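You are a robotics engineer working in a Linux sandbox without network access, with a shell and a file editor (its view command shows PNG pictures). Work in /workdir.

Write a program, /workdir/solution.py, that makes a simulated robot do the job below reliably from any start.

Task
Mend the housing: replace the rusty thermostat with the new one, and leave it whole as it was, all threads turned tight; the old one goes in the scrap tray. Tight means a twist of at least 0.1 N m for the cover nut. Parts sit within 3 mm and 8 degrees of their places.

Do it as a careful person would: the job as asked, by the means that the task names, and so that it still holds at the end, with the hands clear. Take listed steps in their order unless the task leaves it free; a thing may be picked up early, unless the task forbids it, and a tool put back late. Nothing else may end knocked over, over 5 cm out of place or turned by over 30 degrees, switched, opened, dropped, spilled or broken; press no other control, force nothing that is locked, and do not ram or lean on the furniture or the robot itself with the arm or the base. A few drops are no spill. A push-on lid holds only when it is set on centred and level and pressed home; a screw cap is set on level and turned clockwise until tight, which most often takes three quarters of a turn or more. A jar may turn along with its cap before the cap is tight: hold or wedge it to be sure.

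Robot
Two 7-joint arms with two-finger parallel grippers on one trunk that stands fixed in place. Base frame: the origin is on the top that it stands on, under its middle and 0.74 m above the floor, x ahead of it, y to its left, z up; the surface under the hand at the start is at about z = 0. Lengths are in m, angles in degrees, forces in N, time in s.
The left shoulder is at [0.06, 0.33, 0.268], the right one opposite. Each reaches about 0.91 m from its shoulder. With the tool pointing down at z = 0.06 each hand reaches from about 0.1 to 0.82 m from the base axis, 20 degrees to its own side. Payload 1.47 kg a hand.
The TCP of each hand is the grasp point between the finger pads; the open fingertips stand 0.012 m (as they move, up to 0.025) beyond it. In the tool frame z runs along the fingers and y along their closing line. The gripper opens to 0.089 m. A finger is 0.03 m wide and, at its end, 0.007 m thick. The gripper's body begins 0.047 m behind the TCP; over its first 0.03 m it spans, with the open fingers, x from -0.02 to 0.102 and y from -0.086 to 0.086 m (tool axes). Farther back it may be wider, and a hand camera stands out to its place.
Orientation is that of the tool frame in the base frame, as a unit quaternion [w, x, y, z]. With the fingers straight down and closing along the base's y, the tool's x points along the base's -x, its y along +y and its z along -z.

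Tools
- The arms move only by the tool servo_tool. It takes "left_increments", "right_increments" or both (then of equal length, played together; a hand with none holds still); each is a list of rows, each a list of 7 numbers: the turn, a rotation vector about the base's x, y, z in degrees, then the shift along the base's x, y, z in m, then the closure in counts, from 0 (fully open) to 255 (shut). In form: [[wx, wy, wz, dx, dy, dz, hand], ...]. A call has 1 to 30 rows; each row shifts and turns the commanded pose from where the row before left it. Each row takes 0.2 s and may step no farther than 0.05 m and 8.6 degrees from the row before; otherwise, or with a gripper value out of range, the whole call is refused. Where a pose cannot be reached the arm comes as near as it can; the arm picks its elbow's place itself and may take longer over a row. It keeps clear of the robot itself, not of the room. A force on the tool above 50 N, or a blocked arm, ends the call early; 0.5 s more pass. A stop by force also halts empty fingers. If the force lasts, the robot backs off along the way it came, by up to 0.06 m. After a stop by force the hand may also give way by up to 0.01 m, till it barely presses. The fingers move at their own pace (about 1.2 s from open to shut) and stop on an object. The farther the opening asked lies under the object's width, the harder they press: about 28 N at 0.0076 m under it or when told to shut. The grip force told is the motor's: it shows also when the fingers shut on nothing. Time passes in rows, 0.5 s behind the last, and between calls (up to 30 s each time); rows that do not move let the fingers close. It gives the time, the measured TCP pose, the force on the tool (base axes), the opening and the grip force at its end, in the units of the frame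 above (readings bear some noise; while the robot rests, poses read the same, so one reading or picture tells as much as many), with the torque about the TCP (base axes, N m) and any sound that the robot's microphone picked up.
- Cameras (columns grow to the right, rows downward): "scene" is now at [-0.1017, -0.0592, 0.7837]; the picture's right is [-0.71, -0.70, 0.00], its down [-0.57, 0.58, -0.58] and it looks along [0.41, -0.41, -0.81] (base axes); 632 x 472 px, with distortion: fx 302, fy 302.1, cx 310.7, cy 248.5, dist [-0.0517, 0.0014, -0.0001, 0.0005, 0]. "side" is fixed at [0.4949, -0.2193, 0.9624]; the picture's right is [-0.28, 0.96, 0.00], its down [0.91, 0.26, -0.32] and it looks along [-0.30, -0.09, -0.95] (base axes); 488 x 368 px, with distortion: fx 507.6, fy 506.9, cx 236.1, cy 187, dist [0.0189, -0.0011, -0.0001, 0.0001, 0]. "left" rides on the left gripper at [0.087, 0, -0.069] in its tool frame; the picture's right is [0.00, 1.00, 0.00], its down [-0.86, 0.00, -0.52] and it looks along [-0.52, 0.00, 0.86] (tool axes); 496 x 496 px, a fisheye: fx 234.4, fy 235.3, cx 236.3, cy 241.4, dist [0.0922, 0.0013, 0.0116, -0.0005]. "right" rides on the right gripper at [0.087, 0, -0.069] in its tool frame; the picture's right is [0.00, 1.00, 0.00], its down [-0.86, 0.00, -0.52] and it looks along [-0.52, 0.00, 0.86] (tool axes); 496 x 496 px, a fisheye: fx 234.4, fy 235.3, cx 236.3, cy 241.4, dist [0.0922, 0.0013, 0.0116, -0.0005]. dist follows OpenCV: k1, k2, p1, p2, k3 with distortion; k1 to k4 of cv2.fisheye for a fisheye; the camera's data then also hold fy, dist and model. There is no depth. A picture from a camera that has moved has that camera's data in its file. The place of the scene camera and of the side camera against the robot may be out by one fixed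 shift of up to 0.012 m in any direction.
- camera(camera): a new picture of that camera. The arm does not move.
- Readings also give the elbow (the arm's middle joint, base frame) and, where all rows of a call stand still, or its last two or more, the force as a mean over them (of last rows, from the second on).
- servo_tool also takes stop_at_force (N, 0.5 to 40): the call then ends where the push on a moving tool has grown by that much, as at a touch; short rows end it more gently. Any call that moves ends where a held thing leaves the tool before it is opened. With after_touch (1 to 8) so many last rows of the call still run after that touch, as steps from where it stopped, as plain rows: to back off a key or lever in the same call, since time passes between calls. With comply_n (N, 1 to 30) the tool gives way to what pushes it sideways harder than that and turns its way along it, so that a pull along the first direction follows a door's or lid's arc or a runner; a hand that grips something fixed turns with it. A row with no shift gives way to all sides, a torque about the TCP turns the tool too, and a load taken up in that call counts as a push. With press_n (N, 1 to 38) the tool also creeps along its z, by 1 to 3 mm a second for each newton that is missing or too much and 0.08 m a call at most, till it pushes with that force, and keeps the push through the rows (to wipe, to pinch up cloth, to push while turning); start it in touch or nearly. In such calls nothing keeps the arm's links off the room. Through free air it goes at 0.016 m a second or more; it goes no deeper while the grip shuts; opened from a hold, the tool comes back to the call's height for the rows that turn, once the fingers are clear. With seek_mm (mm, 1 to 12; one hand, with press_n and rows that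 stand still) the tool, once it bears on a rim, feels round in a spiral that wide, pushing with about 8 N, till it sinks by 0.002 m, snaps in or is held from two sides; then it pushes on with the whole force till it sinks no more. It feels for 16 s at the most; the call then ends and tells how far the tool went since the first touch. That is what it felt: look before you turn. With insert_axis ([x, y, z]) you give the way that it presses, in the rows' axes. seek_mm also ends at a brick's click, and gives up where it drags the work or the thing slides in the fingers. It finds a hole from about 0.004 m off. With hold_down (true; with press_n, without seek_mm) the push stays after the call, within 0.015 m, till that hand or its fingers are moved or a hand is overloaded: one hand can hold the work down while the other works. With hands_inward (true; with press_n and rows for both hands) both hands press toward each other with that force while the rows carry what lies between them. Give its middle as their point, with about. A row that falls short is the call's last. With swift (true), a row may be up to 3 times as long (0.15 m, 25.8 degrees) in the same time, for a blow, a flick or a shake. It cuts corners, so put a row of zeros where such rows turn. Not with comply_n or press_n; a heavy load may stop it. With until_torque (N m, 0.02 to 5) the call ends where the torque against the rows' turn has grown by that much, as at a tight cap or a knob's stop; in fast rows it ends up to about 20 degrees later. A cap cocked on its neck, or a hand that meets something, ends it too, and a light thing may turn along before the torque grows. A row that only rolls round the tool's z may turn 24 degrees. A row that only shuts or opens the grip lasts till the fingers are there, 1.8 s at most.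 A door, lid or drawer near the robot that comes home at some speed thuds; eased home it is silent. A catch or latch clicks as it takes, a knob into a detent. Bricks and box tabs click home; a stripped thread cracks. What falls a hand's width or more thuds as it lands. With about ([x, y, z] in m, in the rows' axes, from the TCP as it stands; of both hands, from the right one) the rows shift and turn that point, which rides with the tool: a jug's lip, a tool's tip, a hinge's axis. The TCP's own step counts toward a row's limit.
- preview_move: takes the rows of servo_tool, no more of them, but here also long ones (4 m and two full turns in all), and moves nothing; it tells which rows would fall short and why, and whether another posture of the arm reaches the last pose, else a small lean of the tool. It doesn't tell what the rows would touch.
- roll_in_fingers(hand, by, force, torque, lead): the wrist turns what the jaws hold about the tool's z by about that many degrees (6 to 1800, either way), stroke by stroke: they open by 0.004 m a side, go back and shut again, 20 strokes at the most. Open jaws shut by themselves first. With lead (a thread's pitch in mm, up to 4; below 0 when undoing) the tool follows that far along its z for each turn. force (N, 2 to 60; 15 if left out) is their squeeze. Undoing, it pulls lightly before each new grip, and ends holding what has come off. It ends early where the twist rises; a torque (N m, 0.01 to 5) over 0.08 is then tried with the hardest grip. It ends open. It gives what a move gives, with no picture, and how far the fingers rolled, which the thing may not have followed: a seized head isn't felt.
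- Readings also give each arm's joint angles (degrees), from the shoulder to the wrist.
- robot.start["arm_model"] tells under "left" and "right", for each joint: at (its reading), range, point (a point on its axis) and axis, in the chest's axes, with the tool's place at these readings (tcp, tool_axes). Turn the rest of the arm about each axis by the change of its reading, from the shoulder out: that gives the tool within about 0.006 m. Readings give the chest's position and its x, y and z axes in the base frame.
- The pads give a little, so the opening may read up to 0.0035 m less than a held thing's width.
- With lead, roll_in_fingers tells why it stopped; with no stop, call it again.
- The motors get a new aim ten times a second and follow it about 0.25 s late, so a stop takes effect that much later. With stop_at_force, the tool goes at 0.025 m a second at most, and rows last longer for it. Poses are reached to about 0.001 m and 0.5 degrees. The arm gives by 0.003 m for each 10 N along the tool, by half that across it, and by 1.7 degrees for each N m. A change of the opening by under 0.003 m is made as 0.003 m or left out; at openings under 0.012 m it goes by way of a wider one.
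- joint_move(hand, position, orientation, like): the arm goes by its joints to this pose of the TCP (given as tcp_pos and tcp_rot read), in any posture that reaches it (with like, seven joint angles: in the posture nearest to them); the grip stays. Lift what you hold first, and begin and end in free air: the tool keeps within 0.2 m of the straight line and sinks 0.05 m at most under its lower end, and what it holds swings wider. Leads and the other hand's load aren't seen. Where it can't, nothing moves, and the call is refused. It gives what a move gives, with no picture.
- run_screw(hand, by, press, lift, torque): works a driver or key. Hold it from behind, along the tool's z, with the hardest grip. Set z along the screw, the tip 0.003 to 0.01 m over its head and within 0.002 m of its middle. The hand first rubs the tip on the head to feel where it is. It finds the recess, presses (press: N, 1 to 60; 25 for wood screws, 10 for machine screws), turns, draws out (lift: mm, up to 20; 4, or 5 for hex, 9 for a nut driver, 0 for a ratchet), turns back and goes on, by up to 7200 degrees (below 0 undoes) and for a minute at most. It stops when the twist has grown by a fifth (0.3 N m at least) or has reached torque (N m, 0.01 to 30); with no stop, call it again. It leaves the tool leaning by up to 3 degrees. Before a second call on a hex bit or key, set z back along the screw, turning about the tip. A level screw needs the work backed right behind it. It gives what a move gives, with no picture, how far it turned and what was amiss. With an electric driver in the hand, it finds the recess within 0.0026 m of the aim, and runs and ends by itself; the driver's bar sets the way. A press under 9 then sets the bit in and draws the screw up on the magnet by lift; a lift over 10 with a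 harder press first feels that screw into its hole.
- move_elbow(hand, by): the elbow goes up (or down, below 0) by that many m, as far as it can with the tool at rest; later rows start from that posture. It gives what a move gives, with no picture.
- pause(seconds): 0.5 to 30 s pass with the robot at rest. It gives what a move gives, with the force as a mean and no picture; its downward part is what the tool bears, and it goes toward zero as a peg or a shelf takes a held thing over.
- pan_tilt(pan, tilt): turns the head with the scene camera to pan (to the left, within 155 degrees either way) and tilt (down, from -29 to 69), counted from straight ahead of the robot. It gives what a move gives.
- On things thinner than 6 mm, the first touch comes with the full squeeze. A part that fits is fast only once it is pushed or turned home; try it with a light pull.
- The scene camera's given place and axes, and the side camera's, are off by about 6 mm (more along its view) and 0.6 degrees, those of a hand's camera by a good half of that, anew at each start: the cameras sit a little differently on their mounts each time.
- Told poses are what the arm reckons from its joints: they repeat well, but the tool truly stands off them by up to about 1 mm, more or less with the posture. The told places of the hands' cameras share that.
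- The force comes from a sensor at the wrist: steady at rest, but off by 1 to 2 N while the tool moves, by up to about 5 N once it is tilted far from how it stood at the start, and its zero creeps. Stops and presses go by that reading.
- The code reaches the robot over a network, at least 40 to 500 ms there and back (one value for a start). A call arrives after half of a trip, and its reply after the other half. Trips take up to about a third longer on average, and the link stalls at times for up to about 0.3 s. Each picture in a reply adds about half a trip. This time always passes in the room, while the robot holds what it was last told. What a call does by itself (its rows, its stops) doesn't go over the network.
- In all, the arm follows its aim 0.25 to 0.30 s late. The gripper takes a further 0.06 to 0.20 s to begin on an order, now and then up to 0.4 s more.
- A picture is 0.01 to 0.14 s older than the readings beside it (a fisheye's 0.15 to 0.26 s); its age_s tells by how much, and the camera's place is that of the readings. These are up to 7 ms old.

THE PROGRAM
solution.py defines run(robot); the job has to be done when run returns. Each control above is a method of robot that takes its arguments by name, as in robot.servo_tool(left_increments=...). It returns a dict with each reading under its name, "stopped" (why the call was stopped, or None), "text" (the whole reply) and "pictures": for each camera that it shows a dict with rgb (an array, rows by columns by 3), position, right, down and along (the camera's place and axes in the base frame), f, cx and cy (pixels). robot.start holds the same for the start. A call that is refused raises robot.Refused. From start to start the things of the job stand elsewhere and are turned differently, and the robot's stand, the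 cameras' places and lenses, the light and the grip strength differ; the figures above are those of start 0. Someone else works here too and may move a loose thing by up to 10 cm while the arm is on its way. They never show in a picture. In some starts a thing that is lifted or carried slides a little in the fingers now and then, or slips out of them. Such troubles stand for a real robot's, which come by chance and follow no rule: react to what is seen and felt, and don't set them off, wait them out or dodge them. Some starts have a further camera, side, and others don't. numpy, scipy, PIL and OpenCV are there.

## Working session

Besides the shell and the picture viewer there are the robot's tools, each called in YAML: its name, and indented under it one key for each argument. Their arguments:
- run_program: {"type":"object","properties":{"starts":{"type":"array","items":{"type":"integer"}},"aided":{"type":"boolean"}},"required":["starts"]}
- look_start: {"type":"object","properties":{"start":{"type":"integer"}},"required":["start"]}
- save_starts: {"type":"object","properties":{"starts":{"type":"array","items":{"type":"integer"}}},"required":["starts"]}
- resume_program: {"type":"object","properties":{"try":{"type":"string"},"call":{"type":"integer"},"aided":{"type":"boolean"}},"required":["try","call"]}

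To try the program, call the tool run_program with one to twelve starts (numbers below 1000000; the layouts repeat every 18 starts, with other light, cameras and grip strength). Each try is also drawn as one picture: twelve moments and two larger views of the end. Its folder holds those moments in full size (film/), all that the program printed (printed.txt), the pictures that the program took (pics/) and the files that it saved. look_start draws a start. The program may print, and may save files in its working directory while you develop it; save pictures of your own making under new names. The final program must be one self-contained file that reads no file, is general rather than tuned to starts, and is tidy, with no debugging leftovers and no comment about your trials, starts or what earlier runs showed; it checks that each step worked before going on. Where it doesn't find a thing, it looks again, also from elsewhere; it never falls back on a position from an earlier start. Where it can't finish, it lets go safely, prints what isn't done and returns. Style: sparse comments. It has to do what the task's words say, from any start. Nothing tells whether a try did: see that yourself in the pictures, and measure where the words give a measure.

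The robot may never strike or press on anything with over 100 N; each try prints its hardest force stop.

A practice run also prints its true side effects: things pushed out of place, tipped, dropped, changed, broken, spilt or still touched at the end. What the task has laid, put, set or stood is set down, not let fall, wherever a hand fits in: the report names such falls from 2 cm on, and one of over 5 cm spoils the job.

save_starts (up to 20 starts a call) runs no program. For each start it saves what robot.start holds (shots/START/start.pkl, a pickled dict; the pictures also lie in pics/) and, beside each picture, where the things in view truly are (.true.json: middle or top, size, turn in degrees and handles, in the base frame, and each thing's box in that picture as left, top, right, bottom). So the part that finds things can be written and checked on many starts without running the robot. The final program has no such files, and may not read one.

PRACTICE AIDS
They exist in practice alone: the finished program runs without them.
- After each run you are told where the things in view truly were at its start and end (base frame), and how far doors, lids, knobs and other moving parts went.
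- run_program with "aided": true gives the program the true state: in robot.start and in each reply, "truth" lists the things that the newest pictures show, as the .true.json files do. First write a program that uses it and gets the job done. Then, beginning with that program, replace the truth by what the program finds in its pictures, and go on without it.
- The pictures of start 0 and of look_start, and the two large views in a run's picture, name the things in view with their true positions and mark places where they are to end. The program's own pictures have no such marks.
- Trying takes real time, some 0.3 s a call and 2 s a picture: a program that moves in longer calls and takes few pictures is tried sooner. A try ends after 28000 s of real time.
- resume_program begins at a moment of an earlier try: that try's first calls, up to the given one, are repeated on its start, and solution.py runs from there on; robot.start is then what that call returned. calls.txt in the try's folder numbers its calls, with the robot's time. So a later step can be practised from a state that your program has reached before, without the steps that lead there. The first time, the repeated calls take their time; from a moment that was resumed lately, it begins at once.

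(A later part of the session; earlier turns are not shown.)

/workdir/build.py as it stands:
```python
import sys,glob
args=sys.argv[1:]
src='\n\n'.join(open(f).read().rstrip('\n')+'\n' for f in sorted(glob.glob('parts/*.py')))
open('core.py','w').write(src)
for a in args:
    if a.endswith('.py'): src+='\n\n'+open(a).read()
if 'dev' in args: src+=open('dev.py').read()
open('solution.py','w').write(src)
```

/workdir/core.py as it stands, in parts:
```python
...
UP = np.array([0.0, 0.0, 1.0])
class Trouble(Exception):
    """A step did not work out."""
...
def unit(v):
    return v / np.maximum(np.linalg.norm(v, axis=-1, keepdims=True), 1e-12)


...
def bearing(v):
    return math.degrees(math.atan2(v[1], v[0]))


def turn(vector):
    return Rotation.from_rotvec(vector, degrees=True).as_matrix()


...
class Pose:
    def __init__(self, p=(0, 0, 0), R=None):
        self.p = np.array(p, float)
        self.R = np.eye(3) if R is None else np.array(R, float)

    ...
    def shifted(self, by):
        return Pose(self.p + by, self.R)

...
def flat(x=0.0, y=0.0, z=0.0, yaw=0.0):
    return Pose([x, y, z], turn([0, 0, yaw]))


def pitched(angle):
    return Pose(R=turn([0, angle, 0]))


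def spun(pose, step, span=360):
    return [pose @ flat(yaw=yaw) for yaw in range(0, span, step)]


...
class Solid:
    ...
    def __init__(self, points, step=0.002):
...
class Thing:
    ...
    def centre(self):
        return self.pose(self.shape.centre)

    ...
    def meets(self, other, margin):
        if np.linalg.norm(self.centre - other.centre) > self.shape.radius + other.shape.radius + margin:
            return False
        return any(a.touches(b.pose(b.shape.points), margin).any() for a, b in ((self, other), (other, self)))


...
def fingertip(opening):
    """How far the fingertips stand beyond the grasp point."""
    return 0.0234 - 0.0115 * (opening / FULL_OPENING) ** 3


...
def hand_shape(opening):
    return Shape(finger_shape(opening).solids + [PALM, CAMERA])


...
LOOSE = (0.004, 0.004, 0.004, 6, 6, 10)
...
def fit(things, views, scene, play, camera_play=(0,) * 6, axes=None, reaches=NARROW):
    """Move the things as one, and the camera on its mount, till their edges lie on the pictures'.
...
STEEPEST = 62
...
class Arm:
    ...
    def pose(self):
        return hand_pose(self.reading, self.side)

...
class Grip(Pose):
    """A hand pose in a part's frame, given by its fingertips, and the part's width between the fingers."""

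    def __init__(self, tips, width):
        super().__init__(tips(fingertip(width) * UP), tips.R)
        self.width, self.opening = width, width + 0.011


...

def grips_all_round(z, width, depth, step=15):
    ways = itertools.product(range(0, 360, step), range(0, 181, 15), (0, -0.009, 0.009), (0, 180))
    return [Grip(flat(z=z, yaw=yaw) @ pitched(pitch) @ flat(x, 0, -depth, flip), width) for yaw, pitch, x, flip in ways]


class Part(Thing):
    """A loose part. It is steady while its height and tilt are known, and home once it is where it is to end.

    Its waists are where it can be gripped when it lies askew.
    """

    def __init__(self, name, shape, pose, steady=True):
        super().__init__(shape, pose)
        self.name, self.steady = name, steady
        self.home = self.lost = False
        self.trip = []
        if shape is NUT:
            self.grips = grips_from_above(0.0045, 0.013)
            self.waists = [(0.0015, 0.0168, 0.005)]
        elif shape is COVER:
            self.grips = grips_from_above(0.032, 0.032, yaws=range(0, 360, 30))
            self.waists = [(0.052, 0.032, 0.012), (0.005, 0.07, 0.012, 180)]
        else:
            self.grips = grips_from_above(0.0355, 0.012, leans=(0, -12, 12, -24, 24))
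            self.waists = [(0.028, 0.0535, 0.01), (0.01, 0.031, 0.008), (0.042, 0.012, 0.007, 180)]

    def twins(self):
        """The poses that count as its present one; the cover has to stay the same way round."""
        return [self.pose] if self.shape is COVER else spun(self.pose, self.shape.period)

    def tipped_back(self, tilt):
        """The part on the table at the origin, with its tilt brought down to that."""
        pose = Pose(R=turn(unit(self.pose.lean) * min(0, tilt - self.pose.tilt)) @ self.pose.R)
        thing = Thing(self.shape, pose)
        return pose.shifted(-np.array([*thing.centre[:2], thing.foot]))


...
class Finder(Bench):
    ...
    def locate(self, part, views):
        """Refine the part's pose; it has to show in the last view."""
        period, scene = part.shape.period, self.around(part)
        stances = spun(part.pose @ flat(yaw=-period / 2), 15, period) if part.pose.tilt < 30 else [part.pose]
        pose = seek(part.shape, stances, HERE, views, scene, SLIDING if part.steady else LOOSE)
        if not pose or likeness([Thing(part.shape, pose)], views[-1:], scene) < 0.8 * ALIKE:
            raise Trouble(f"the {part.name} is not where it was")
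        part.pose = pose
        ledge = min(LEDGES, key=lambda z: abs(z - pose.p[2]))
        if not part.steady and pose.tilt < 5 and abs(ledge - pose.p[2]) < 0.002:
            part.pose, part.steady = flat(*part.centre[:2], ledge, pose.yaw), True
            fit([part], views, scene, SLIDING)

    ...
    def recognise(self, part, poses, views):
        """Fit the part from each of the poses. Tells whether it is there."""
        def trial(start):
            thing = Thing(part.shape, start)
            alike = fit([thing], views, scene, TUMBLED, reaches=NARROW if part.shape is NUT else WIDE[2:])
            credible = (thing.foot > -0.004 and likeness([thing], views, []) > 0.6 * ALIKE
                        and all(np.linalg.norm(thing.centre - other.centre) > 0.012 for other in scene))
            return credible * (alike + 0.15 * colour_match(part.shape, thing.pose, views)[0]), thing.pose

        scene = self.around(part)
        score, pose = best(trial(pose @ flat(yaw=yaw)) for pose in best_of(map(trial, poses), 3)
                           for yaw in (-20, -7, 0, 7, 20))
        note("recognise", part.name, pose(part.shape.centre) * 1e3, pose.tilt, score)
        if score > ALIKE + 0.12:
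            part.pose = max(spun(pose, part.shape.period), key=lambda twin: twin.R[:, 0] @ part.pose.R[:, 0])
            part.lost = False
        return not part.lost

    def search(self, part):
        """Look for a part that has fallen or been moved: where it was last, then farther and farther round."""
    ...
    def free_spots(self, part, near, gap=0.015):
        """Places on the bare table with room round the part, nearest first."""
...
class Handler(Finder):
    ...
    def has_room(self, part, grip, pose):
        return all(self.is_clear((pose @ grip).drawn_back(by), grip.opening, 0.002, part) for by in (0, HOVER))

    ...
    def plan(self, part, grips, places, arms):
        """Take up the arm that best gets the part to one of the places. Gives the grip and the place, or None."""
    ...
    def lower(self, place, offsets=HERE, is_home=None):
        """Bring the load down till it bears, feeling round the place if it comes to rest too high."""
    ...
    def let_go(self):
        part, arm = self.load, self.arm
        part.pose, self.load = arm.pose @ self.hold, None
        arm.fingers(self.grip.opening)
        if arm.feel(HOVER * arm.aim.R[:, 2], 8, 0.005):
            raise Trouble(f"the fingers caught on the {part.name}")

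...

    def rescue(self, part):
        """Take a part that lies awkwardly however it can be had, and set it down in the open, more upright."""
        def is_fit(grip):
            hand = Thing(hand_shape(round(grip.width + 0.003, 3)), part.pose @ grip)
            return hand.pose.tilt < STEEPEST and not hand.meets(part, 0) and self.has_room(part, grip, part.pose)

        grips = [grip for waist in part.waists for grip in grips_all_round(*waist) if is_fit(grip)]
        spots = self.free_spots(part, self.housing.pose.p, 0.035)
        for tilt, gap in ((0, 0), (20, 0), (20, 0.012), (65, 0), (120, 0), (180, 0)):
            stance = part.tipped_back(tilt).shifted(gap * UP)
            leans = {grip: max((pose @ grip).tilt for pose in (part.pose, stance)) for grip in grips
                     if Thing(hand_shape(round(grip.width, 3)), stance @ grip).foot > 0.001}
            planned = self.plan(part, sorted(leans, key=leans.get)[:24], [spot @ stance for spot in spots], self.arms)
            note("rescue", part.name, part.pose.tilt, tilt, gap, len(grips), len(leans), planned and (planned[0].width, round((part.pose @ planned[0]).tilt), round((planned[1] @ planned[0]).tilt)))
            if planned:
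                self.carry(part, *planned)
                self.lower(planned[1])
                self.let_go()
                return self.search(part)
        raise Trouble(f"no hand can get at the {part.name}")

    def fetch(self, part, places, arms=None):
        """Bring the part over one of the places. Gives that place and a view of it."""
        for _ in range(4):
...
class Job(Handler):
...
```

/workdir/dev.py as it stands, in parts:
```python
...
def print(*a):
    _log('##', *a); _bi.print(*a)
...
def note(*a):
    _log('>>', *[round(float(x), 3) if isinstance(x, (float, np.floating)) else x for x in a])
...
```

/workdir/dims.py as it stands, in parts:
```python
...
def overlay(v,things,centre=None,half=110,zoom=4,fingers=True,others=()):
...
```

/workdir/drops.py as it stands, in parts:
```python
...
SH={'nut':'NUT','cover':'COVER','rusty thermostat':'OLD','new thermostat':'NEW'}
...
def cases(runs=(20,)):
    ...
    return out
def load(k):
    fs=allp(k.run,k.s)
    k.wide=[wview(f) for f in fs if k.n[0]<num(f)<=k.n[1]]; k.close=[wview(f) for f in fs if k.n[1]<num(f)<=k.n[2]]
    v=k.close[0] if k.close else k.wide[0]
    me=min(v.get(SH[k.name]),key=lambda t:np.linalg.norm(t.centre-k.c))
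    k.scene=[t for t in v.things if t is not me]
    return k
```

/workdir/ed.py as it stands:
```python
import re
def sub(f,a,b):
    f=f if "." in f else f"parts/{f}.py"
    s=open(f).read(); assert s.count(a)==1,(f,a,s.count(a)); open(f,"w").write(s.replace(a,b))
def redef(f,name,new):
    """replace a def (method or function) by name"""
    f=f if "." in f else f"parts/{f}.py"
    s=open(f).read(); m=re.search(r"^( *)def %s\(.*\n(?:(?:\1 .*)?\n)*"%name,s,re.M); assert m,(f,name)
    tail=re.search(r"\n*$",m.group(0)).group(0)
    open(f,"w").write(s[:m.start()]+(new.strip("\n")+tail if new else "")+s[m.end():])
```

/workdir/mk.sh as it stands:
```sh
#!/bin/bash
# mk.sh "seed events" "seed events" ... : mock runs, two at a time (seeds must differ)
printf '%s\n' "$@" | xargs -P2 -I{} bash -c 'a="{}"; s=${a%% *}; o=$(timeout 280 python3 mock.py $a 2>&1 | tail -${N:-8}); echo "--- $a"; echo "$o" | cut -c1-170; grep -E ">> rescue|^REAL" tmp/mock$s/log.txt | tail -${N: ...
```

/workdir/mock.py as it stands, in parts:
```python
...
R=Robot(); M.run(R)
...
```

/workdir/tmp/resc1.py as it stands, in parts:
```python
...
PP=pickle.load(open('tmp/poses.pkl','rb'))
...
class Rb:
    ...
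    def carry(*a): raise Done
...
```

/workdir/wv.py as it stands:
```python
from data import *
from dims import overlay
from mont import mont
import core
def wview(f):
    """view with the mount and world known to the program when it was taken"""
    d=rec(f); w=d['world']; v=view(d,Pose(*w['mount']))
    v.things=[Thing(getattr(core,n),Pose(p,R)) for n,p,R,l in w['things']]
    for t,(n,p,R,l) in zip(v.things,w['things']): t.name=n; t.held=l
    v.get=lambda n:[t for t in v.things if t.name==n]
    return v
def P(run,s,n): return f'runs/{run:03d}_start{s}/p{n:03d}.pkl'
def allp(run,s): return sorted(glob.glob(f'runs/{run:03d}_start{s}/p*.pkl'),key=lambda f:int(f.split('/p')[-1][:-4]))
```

```bash
cd /workdir && python3 - <<'E'
from ed import *
sub('drops.py',"def load(k):\n","def load(k):\n    k.shape=getattr(core,SH[k.name])\n")
E
python3 build.py dev && timeout 300 python3 tmp/resc1.py
```

```text
18:NUT119    tilt  99 [ 0.147 -0.274  0.008] r FAIL (180, 0, 0, 0, None) t1
18:NUT228    tilt  99 [ 0.299 -0.379  0.016] r FAIL (180, 0, 0, 0, None) t0
18:COVER275  tilt  39 [ 0.204 -0.206  0.046] l (0, 0, 458, 426, (0.032, 26, 15)) t2
18:OLD323    tilt  22 [ 0.235 -0.097  0.026] r regular, hand tilt 18 t0
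19:NUT119    tilt  95 [0.217 0.022 0.016] r FAIL (180, 0, 0, 0, None) t0
19:NUT226    tilt  99 [0.355 0.187 0.008] r FAIL (180, 0, 0, 0, None) t0
19:COVER272  tilt 110 [ 0.019 -0.139  0.025] r (65, 0, 10, 10, (0.032, 19, 25)) t1
19:OLD319    tilt  65 [ 0.064 -0.074  0.023] l regular, hand tilt 56 t0
19:NEW387    tilt  66 [0.066 0.022 0.023] l regular, hand tilt 42 t0
20:NUT118    tilt 101 [ 0.139 -0.041  0.008] r (120, 0, 12, 8, (0.0168, 6, 6)) t1
20:NUT225    tilt  95 [ 0.366 -0.04   0.008] r (120, 0, 6, 2, (0.0168, 9, 9)) t1
20:COVER271  tilt  46 [ 0.078 -0.049  0.047] r regular, hand tilt 46 t0
20:OLD318    tilt  65 [ 0.098 -0.184  0.023] r (20, 0, 18, 16, (0.012, 27, 44)) t1
20:NEW388    tilt  61 [ 0.26  -0.02   0.072] l FAIL (180, 0, 0, 0, None) t1
21:NUT121    tilt  99 [0.388 0.006 0.008] r (120, 0, 8, 8, (0.0168, 6, 6)) t1
21:NUT229    tilt  95 [ 0.161 -0.024  0.008] r FAIL (180, 0, 0, 0, None) t0
21:COVER276  tilt   0 [0.083 0.074 0.031] r regular, hand tilt 0 t0
21:OLD322    tilt   9 [0.145 0.04  0.025] r regular, hand tilt 10 t0
21:NEW373    tilt  65 [0.297 0.053 0.031] r FAIL (180, 0, 0, 0, None) t1
22:NUT118    tilt  95 [ 0.352 -0.009  0.008] r FAIL (180, 0, 0, 0, None) t0
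22:NUT225    tilt  95 [0.154 0.095 0.008] r FAIL (180, 0, 0, 0, None) t0
22:COVER271  tilt 180 [ 0.09  -0.11   0.035] r (180, 0, 53, 53, (0.07, 0, 0)) t1
22:OLD317    tilt  65 [0.419 0.102 0.023] l (0, 0, 66, 43, (0.0535, 37, 30)) t2
22:NEW367    tilt 137 [ 0.229 -0.095  0.03 ] r (120, 0, 342, 240, (0.031, 17, 1)) t3
23:NUT118    tilt   0 [ 0.251 -0.129  0.007] l FAIL (180, 0, 0, 0, None) t1
24:NUT121    tilt   0 [ 0.317 -0.094  0.015] r regular, hand tilt 2 t0
24:NUT229    tilt 101 [0.367 0.113 0.008] r FAIL (180, 0, 0, 0, None) t0
24:COVER276  tilt 116 [0.36  0.011 0.028] r FAIL (180, 0, 0, 0, None) t1
24:OLD325    tilt 137 [ 0.37  -0.07   0.022] r (120, 0, 238, 164, (0.031, 2, 15)) t3
24:NEW390    tilt   0 [ 0.28  -0.253  0.024] r regular, hand tilt 1 t0
25:NUT117    tilt  93 [0.23  0.083 0.008] r FAIL (180, 0, 0, 0, None) t0
25:NUT225    tilt   0 [0.129 0.074 0.007] r regular, hand tilt 3 t0
25:COVER274  tilt 109 [0.25  0.06  0.033] r FAIL (180, 0, 0, 0, None) t1
25:OLD321    tilt  74 [0.307 0.087 0.025] l (0, 0, 49, 11, (0.0535, 27, 60)) t1
27:NUT121    tilt 101 [0.202 0.041 0.008] r (120, 0, 1, 1, (0.0168, 4, 4)) t1
27:NUT228    tilt 180 [ 0.113 -0.047  0.007] r (180, 0, 233, 231, (0.0168, 2, 2)) t2
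27:COVER274  tilt   8 [ 0.163 -0.162  0.038] l regular, hand tilt 8 t0
27:OLD325    tilt  65 [ 0.03  -0.186  0.027] l (0, 0, 4, 2, (0.0535, 27, 60)) t1
27:NEW409    tilt 137 [ 0.304 -0.042  0.022] r (120, 0, 54, 49, (0.031, 4, 15)) t2
31:NUT137    tilt 101 [ 0.366 -0.153  0.008] r (120, 0, 6, 6, (0.0168, 6, 6)) t1
31:NUT245    tilt  95 [ 0.373 -0.159  0.008] r FAIL (180, 0, 0, 0, None) t0
31:COVER292  tilt 110 [ 0.413 -0.409  0.025] r (65, 0, 8, 8, (0.032, 20, 25)) t1
31:OLD340    tilt 137 [ 0.127 -0.03   0.022] r (65, 0, 426, 8, (0.0535, 46, 25)) t2
31:NEW408    tilt   6 [ 0.277 -0.308  0.029] r regular, hand tilt 7 t0
33:NUT123    tilt  93 [ 0.351 -0.223  0.008] r (120, 0, 8, 8, (0.0168, 5, 5)) t1
33:NUT232    tilt 180 [ 0.261 -0.211  0.011] r (180, 0, 8, 8, (0.0168, 2, 2)) t1
33:COVER291  tilt 142 [0.359 0.041 0.034] r FAIL (180, 0, 0, 0, None) t1
33:OLD337    tilt   0 [ 0.378 -0.079  0.024] r regular, hand tilt 12 t0
33:NEW388    tilt  65 [ 0.415 -0.247  0.023] r regular, hand tilt 44 t0
```

```bash
cd /workdir && python3 - <<'E'
from ed import *
redef('40_parts','grips_all_round','''
def grips_all_round(z, width, step=15):
    """Grips across a waist from all sides, each with how far inside the pads' edges it bears."""
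    for yaw, pitch, depth in itertools.product(range(0, 360, step), range(0, 181, 15), (0.011, 0.007, 0.004)):
        for x, flip in itertools.product((0, 0.015 - depth, depth - 0.015), (0, 180)):
            yield Grip(flat(z=z, yaw=yaw) @ pitched(pitch) @ flat(x, 0, -depth, flip), width), depth
''')
sub('40_parts','[(0.0015, 0.0168, 0.005)]','[(0.0015, 0.0168)]')
sub('40_parts','[(0.052, 0.032, 0.012), (0.005, 0.07, 0.012, 180)]','[(0.052, 0.032), (0.005, 0.07, 180)]')
sub('40_parts','[(0.028, 0.0535, 0.01), (0.01, 0.031, 0.008), (0.042, 0.012, 0.007, 180)]','[(0.028, 0.0535), (0.01, 0.031), (0.042, 0.012, 180)]')
redef('60_handler','rescue','''
    def rescue(self, part):
        """Take a part that lies awkwardly however it can be had, and set it down in the open, more upright."""
        def is_fit(grip):
            hand = Thing(hand_shape(round(grip.width + 0.003, 3)), part.pose @ grip)
            return hand.pose.tilt < STEEPEST and not hand.meets(part, 0) and self.has_room(part, grip, part.pose)

        grips = {grip: depth for waist in part.waists for grip, depth in grips_all_round(*waist) if is_fit(grip)}
        spots = self.free_spots(part, self.housing.pose.p, 0.035)
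        tilts = [0, 20, 35] + [tilt for tilt in (65, 100) if tilt < part.pose.tilt - 30] + [180]
        for tilt, gap in itertools.product(tilts, (0, 0.008)):
            stance = part.tipped_back(tilt).shifted(gap * UP)
            risks = {grip: max((pose @ grip).tilt for pose in (part.pose, stance)) - 3000 * depth for grip, depth in grips.items()
                     if (stance @ grip).tilt < STEEPEST and Thing(hand_shape(round(grip.width, 3)), stance @ grip).foot > 0.001}
            planned = self.plan(part, sorted(risks, key=risks.get)[:24], [spot @ stance for spot in spots], self.arms)
            note("rescue", part.name, part.pose.tilt, tilt, gap, len(grips), len(risks), planned and (planned[0].width, grips[planned[0]], round((part.pose @ planned[0]).tilt), round((planned[1] @ planned[0]).tilt)))
            if planned:
                self.carry(part, *planned)
                self.lower(planned[1], is_home=lambda: True)
                self.let_go()
                return self.search(part)
        raise Trouble(f"no hand can get at the {part.name}")
''')
E
python3 build.py dev && timeout 500 python3 tmp/resc1.py | grep -v regular
```

```text
18:NUT119    tilt  99 [ 0.147 -0.274  0.008] r FAIL (180, 0.008, 0, 0, None) t1
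18:NUT228    tilt  99 [ 0.299 -0.379  0.016] r FAIL (180, 0.008, 0, 0, None) t1
18:COVER275  tilt  39 [ 0.204 -0.206  0.046] l (0, 0, 1501, 1333, (0.032, 0.011, 26, 15)) t5
19:NUT119    tilt  95 [0.217 0.022 0.016] r FAIL (180, 0.008, 0, 0, None) t1
19:NUT226    tilt  99 [0.355 0.187 0.008] r FAIL (180, 0.008, 0, 0, None) t1
19:COVER272  tilt 110 [ 0.019 -0.139  0.025] r (0, 0.008, 98, 2, (0.032, 0.007, 49, 60)) t1
20:NUT118    tilt 101 [ 0.139 -0.041  0.008] r (65, 0, 18, 3, (0.0168, 0.004, 39, 5)) t1
20:NUT225    tilt  95 [ 0.366 -0.04   0.008] r (65, 0.008, 11, 2, (0.0168, 0.004, 9, 41)) t1
20:OLD318    tilt  65 [ 0.098 -0.184  0.023] l (0, 0.008, 64, 41, (0.0535, 0.004, 32, 45)) t2
20:NEW388    tilt  61 [ 0.26  -0.02   0.072] l FAIL (180, 0.008, 0, 0, None) t3
21:NUT121    tilt  99 [0.388 0.006 0.008] r (65, 0, 16, 3, (0.0168, 0.004, 6, 40)) t1
21:NUT229    tilt  95 [ 0.161 -0.024  0.008] r (35, 0.008, 1, 1, (0.0168, 0.004, 50, 10)) t1
21:NEW373    tilt  65 [0.297 0.053 0.031] r (35, 0.008, 8, 1, (0.031, 0.004, 28, 56)) t2
22:NUT118    tilt  95 [ 0.352 -0.009  0.008] r (180, 0, 2, 2, (0.0168, 0.004, 8, 8)) t1
22:NUT225    tilt  95 [0.154 0.095 0.008] l (180, 0, 4, 4, (0.0168, 0.004, 8, 8)) t1
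22:COVER271  tilt 180 [ 0.09  -0.11   0.035] r (180, 0, 167, 164, (0.07, 0.007, 0, 0)) t3
22:OLD317    tilt  65 [0.419 0.102 0.023] l (0, 0, 241, 127, (0.0535, 0.011, 37, 30)) t3
22:NEW367    tilt 137 [ 0.229 -0.095  0.03 ] r (65, 0.008, 1084, 3, (0.031, 0.007, 17, 55)) t6
23:NUT118    tilt   0 [ 0.251 -0.129  0.007] l FAIL (180, 0.008, 0, 0, None) t1
24:NUT229    tilt 101 [0.367 0.113 0.008] r FAIL (180, 0.008, 0, 0, None) t1
24:COVER276  tilt 116 [0.36  0.011 0.028] r (65, 0, 7, 7, (0.032, 0.004, 12, 40)) t2
24:OLD325    tilt 137 [ 0.37  -0.07   0.022] r (65, 0.008, 721, 7, (0.031, 0.004, 34, 42)) t5
25:NUT117    tilt  93 [0.23  0.083 0.008] r FAIL (180, 0.008, 0, 0, None) t1
25:COVER274  tilt 109 [0.25  0.06  0.033] r FAIL (180, 0.008, 0, 0, None) t1
25:OLD321    tilt  74 [0.307 0.087 0.025] r (0, 0, 175, 12, (0.0535, 0.004, 36, 45)) t3
27:NUT121    tilt 101 [0.202 0.041 0.008] r (65, 0.008, 1, 1, (0.0168, 0.007, 4, 40)) t1
27:NUT228    tilt 180 [ 0.113 -0.047  0.007] r (180, 0, 437, 433, (0.0168, 0.007, 2, 2)) t3
27:OLD325    tilt  65 [ 0.03  -0.186  0.027] r (0, 0, 40, 21, (0.0535, 0.004, 41, 30)) t3
27:NEW409    tilt 137 [ 0.304 -0.042  0.022] r (65, 0, 201, 4, (0.031, 0.004, 34, 40)) t4
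31:NUT137    tilt 101 [ 0.366 -0.153  0.008] r (65, 0, 12, 3, (0.0168, 0.004, 6, 40)) t1
31:NUT245    tilt  95 [ 0.373 -0.159  0.008] r FAIL (180, 0.008, 0, 0, None) t1
31:COVER292  tilt 110 [ 0.413 -0.409  0.025] r (0, 0.008, 89, 2, (0.032, 0.007, 49, 60)) t1
31:OLD340    tilt 137 [ 0.127 -0.03   0.022] r (65, 0, 1407, 21, (0.0535, 0.004, 32, 41)) t5
33:NUT123    tilt  93 [ 0.351 -0.223  0.008] r (35, 0.008, 14, 1, (0.0168, 0.004, 5, 55)) t1
33:NUT232    tilt 180 [ 0.261 -0.211  0.011] r (180, 0, 14, 14, (0.0168, 0.004, 2, 2)) t3
33:COVER291  tilt 142 [0.359 0.041 0.034] r FAIL (180, 0.008, 0, 0, None) t2
```

```bash
cd /workdir && python3 - <<'E'
from ed import *
redef('40_parts','grips_all_round','')
sub('40_parts','''    def __init__(self, tips, width):
        super().__init__(tips(fingertip(width) * UP), tips.R)
        self.width, self.opening = width, width + 0.011
''','''    def __init__(self, tips, width, play=0.011):
        super().__init__(tips(fingertip(width) * UP), tips.R)
        self.width, self.opening = width, width + play
''')
sub('40_parts','[(0.0015, 0.0168)]','[(0.0015, 0.0168, True)]')
sub('40_parts','[(0.052, 0.032), (0.005, 0.07, 180)]','[(0.052, 0.032, True), (0.005, 0.07, False)]')
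sub('40_parts','[(0.028, 0.0535), (0.01, 0.031), (0.042, 0.012, 180)]','[(0.028, 0.0535, True), (0.01, 0.031, True), (0.042, 0.012, False)]')
sub('40_parts','Its waists are where it can be gripped when it lies askew.','Its waists (height, width, whether round) are where it can be gripped when it lies askew.')
redef('40_parts','tipped_back','''
    def makeshift_grips(self):
        """Grips across the waists from all sides, each with how far inside the pads' edges it bears."""
        for z, width, is_round in self.waists:
            yaws = bearing(UP @ self.pose.R) + np.arange(0, 360, 20) if is_round else (0, 180)
            for yaw, pitch, depth in itertools.product(yaws, range(5, 180, 10), (0.011, 0.007, 0.004)):
                for x, flip in itertools.product((0, 0.015 - depth, depth - 0.015), (0, 180)):
                    yield Grip(flat(z=z, yaw=yaw) @ pitched(pitch) @ flat(x, 0, -depth, flip), width, 0.009), depth

    def stance(self, grip, tilt):
        """The part at that tilt, as low over the origin as the fingers allow, and the gap left under it."""
        body = Thing(self.shape, Pose(R=turn(-tilt * unit(grip.lean))))
        lowest = min(body.foot, Thing(hand_shape(round(grip.opening, 3)), body.pose @ grip).foot - 0.002)
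        return body.pose.shifted(-np.array([*body.centre[:2], lowest])), body.foot - lowest
''')
redef('60_handler','rescue','''
    def rescue(self, part):
        """Take a part that lies awkwardly however it can be had, and set it down in the open, more upright."""
        options = []
        for grip, depth in part.makeshift_grips():
            hand = Thing(hand_shape(round(grip.width + 0.003, 3)), part.pose @ grip)
            if hand.pose.tilt < STEEPEST and not hand.meets(part, 0) and self.has_room(part, grip, part.pose):
                for tilt in (0, 20, 35, 65, 100, 140):
                    stance, gap = part.stance(grip, tilt)
                    lean = max(hand.pose.tilt, (stance @ grip).tilt)
                    if lean < STEEPEST and gap < 0.013:
                        options.append((tilt + 100 * (tilt > 35) + lean + 2000 * gap - 3000 * depth, grip, stance))
        spots = self.free_spots(part, self.housing.pose.p, 0.035)
        for _, grip, stance in sorted(options, key=lambda option: option[0])[:400]:
            planned = self.plan(part, [grip], [spot @ stance for spot in spots], self.arms)
            if planned:
                note("rescue", part.name, part.pose.tilt, len(options), round(_), round(stance.tilt), round(Thing(part.shape, stance).foot * 1e3), grip.width, round((part.pose @ grip).tilt), round((stance @ grip).tilt))
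                self.carry(part, *planned)
                self.lower(planned[1], is_home=lambda: True)
                self.let_go()
                return self.search(part)
        note("rescue", part.name, part.pose.tilt, len(options))
        raise Trouble(f"no hand can get at the {part.name}")
''')
E
python3 build.py dev && timeout 550 python3 tmp/resc1.py | grep -v regular
```

```text
18:NUT119    tilt  99 [ 0.147 -0.274  0.008] r FAIL (29,) t2
18:NUT228    tilt  99 [ 0.299 -0.379  0.016] r FAIL (0,) t1
18:COVER275  tilt  39 [ 0.204 -0.206  0.046] l (5713, -8, 0, 0, 0.032, 25, 15) t6
19:NUT119    tilt  95 [0.217 0.022 0.016] r FAIL (0,) t1
19:NUT226    tilt  99 [0.355 0.187 0.008] r FAIL (0,) t1
19:COVER272  tilt 110 [ 0.019 -0.139  0.025] r (458, 22, 0, 0, 0.032, 54, 55) t2
20:NUT118    tilt 101 [ 0.139 -0.041  0.008] r (96, 82, 35, 12, 0.0168, 34, 30) t1
20:NUT225    tilt  95 [ 0.366 -0.04   0.008] r (23, 193, 100, 0, 0.0168, 4, 5) t1
20:OLD318    tilt  65 [ 0.098 -0.184  0.023] r (321, 44, 20, 0, 0.0535, 36, 35) t3
20:NEW388    tilt  61 [ 0.26  -0.02   0.072] l (8, 68, 20, 0, 0.012, 60, 45) t3
21:NUT121    tilt  99 [0.388 0.006 0.008] l (62, 82, 35, 12, 0.0168, 34, 30) t1
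21:NUT229    tilt  95 [ 0.161 -0.024  0.008] r (36, 78, 35, 12, 0.0168, 30, 30) t1
21:NEW373    tilt  65 [0.297 0.053 0.031] r (43, 43, 0, 0, 0.0535, 36, 55) t3
22:NUT118    tilt  95 [ 0.352 -0.009  0.008] l (12, 203, 65, 0, 0.0168, 23, 50) t1
22:NUT225    tilt  95 [0.154 0.095 0.008] r (59, 78, 35, 12, 0.0168, 28, 30) t1
22:COVER271  tilt 180 [ 0.09  -0.11   0.035] l (379, 200, 65, 4, 0.07, 55, 60) t3
22:OLD317    tilt  65 [0.419 0.102 0.023] l (1116, 2, 0, 0, 0.0535, 31, 35) t3
22:NEW367    tilt 137 [ 0.229 -0.095  0.03 ] r (1435, 105, 35, 11, 0.031, 54, 60) t6
23:NUT118    tilt   0 [ 0.251 -0.129  0.007] l FAIL (0,) t1
24:NUT229    tilt 101 [0.367 0.113 0.008] r FAIL (0,) t1
24:COVER276  tilt 116 [0.36  0.011 0.028] r (16, 83, 35, 0, 0.032, 29, 60) t2
24:OLD325    tilt 137 [ 0.37  -0.07   0.022] r (820, 105, 35, 11, 0.031, 45, 60) t5
25:NUT117    tilt  93 [0.23  0.083 0.008] r FAIL (0,) t1
25:COVER274  tilt 109 [0.25  0.06  0.033] r FAIL (0,) t2
25:OLD321    tilt  74 [0.307 0.087 0.025] l (695, 22, 20, 0, 0.0535, 27, 35) t3
27:NUT121    tilt 101 [0.202 0.041 0.008] r (3, 186, 100, 1, 0.0168, 4, 5) t1
27:NUT228    tilt 180 [ 0.113 -0.047  0.007] r (437, 244, 140, 1, 0.0168, 27, 15) t2
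27:OLD325    tilt  65 [ 0.03  -0.186  0.027] r (153, 27, 0, 0, 0.0535, 48, 25) t2
27:NEW409    tilt 137 [ 0.304 -0.042  0.022] l (471, 93, 35, 10, 0.031, 47, 60) t4
31:NUT137    tilt 101 [ 0.366 -0.153  0.008] l (51, 86, 35, 1, 0.0168, 4, 60) t1
31:NUT245    tilt  95 [ 0.373 -0.159  0.008] l (48, 78, 35, 12, 0.0168, 27, 30) t1
31:COVER292  tilt 110 [ 0.413 -0.409  0.025] r (397, 28, 0, 3, 0.032, 54, 55) t2
31:OLD340    tilt 137 [ 0.127 -0.03   0.022] l (2160, 79, 35, 8, 0.031, 44, 60) t5
33:NUT123    tilt  93 [ 0.351 -0.223  0.008] r (82, 78, 35, 12, 0.0168, 29, 30) t1
33:NUT232    tilt 180 [ 0.261 -0.211  0.011] r (12, 260, 140, 3, 0.0168, 13, 25) t2
33:COVER291  tilt 142 [0.359 0.041 0.034] r FAIL (0,) t2
```

```bash
cd /workdir && cat > tmp/resc2.py <<'E'
import sys; sys.path.insert(0,'/workdir'); sys.path.insert(0,'/workdir/tmp')
from resc1 import *
ims=[]
for k in cases():
    if k.id not in sys.argv[1:]: continue
    load(k); j=Job(Rb())
    j.things=[t for t in k.scene if t.name in('HOUSING','TRAY','RACK','LEAFLET')]
    p=Part(k.name,k.shape,Pose(*PP[k.id]),False); a=fit([p],k.close,k.scene,LOOSE); j.parts=[p]
    C=collections.Counter()
    for g,d in p.makeshift_grips():
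        h=Thing(hand_shape(round(g.width+.003,3)),p.pose@g); H=Thing(hand_shape(round(g.opening,3)),p.pose@g)
        if h.pose.tilt>=STEEPEST: continue
        C['self' if h.meets(p,0) else 'foot' if H.foot<.0005 else next((t.name for t in j.things if H.meets(t,.002)),'ok')]+=1
    print(k.id,round(p.pose.tilt),(p.centre*1e3).round(1),round(p.foot*1e3,1),round(a,2),dict(C))
    ims.append(overlay(k.close[0],[p],p.centre,60,3))
cv2.imwrite('tmp/a.png',np.vstack([np.hstack(ims[i:i+3]) for i in range(0,len(ims)//3*3,3)])[...,::-1])
E
grep -n "def overlay" -A14 wv.py dims.py calib.py 2>/dev/null | head -30; timeout 200 python3 tmp/resc2.py 18:NUT228 19:NUT119 19:NUT226 23:NUT118 24:NUT229 25:NUT117 25:COVER274 33:COVER291 27:NUT228
```

```text
dims.py:25:def overlay(v,things,centre=None,half=110,zoom=4,fingers=True,others=()):
dims.py-26-    c=v.project(things[0].pose.p+[0,0,.03] if centre is None else np.array(centre))
dims.py-27-    M=np.array([[-zoom,0,zoom*(half+c[0])],[0,-zoom,zoom*(half+c[1])]],float)
dims.py-28-    im=cv2.warpAffine(v.picture['rgb'],M,(int(2*half*zoom),)*2,flags=cv2.INTER_CUBIC)[...,::-1].copy()
dims.py-29-    for t in list(things)+([v.fingers] if fingers else []):
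dims.py-30-        P,_=t.outline(v.pose.p)
dims.py-31-        P=P[v.sees(P,list(things)+list(others))]
dims.py-32-        for u in v.project(P)@M[:,:2].T+M[:,2]:
dims.py-33-            cv2.circle(im,(int(u[0]*4),int(u[1]*4)),4,(255,0,255) if t is v.fingers else (0,255,0),-1,cv2.LINE_AA,2)
dims.py-34-    return im
18:NUT228 97 [ 299.2 -379.3   14.9] 7.0 0.6 {'foot': 973, 'HOUSING': 233}
19:NUT119 94 [215.5  21.5  16.3] 8.2 0.55 {'foot': 896, 'HOUSING': 310}
19:NUT226 92 [354.6 186.7   6.8] -1.4 0.53 {'foot': 1162, 'LEAFLET': 13, 'RACK': 13}
23:NUT118 3 [ 251.6 -128.5    6.6] -0.3 0.63 {'foot': 1944}
24:NUT229 101 [366.4 114.9   7.9] 0.1 0.57 {'foot': 1218, 'LEAFLET': 1, 'RACK': 41}
25:NUT117 85 [230.   83.6   8.1] -0.7 0.54 {'foot': 1170, 'HOUSING': 36}
25:COVER274 109 [250.8  60.6  34.3] 8.5 0.59 {'foot': 175, 'HOUSING': 281, 'self': 840}
27:NUT228 178 [113.7 -47.1   6.4] -0.4 0.77 {'foot': 1340, 'HOUSING': 169, 'ok': 404, 'TRAY': 29, 'RACK': 2}
33:COVER291 142 [359.3  40.5  34. ] -0.2 0.69 {'foot': 153, 'LEAFLET': 180, 'self': 1754, 'HOUSING': 1}
```

```bash
cd /workdir && python3 - <<'E'
from ed import *
sub('40_parts','''    def twins(self):''','''    def seen_at(self, pose):
        self.pose = pose.shifted(-min(0.0, Thing(self.shape, pose).foot) * UP)

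    def twins(self):''')
sub('55_finder','''        part.pose = pose
        ledge''','''        part.seen_at(pose)
        ledge''')
sub('55_finder','part.pose = max(spun(pose, part.shape.period), key=lambda twin: twin.R[:, 0] @ part.pose.R[:, 0])','part.seen_at(max(spun(pose, part.shape.period), key=lambda twin: twin.R[:, 0] @ part.pose.R[:, 0]))')
E
python3 build.py dev && ./mk.sh "1 drop3:1" "2 drop1:1"
```

```text
--- 2 drop1:1
Trying to take a nut off: the held thing left the tool
MOCK: let fall cover nut 0.009843187530662599
The thermostat is replaced and the housing is closed tight.
MOCK 2 ['drop1:1'] OK t 804
>> rescue nut 96.296 105 79 35 12 0.017 31 30
REAL 48 CPU 48
--- 1 drop3:1
Trying to take the cover off: the held thing left the tool
The thermostat is replaced and the housing is closed tight.
MOCK 1 ['drop3:1'] OK t 795
>> rescue cover 106.96 196 45 20 0 0.032 46 45
REAL 75 CPU 74
```

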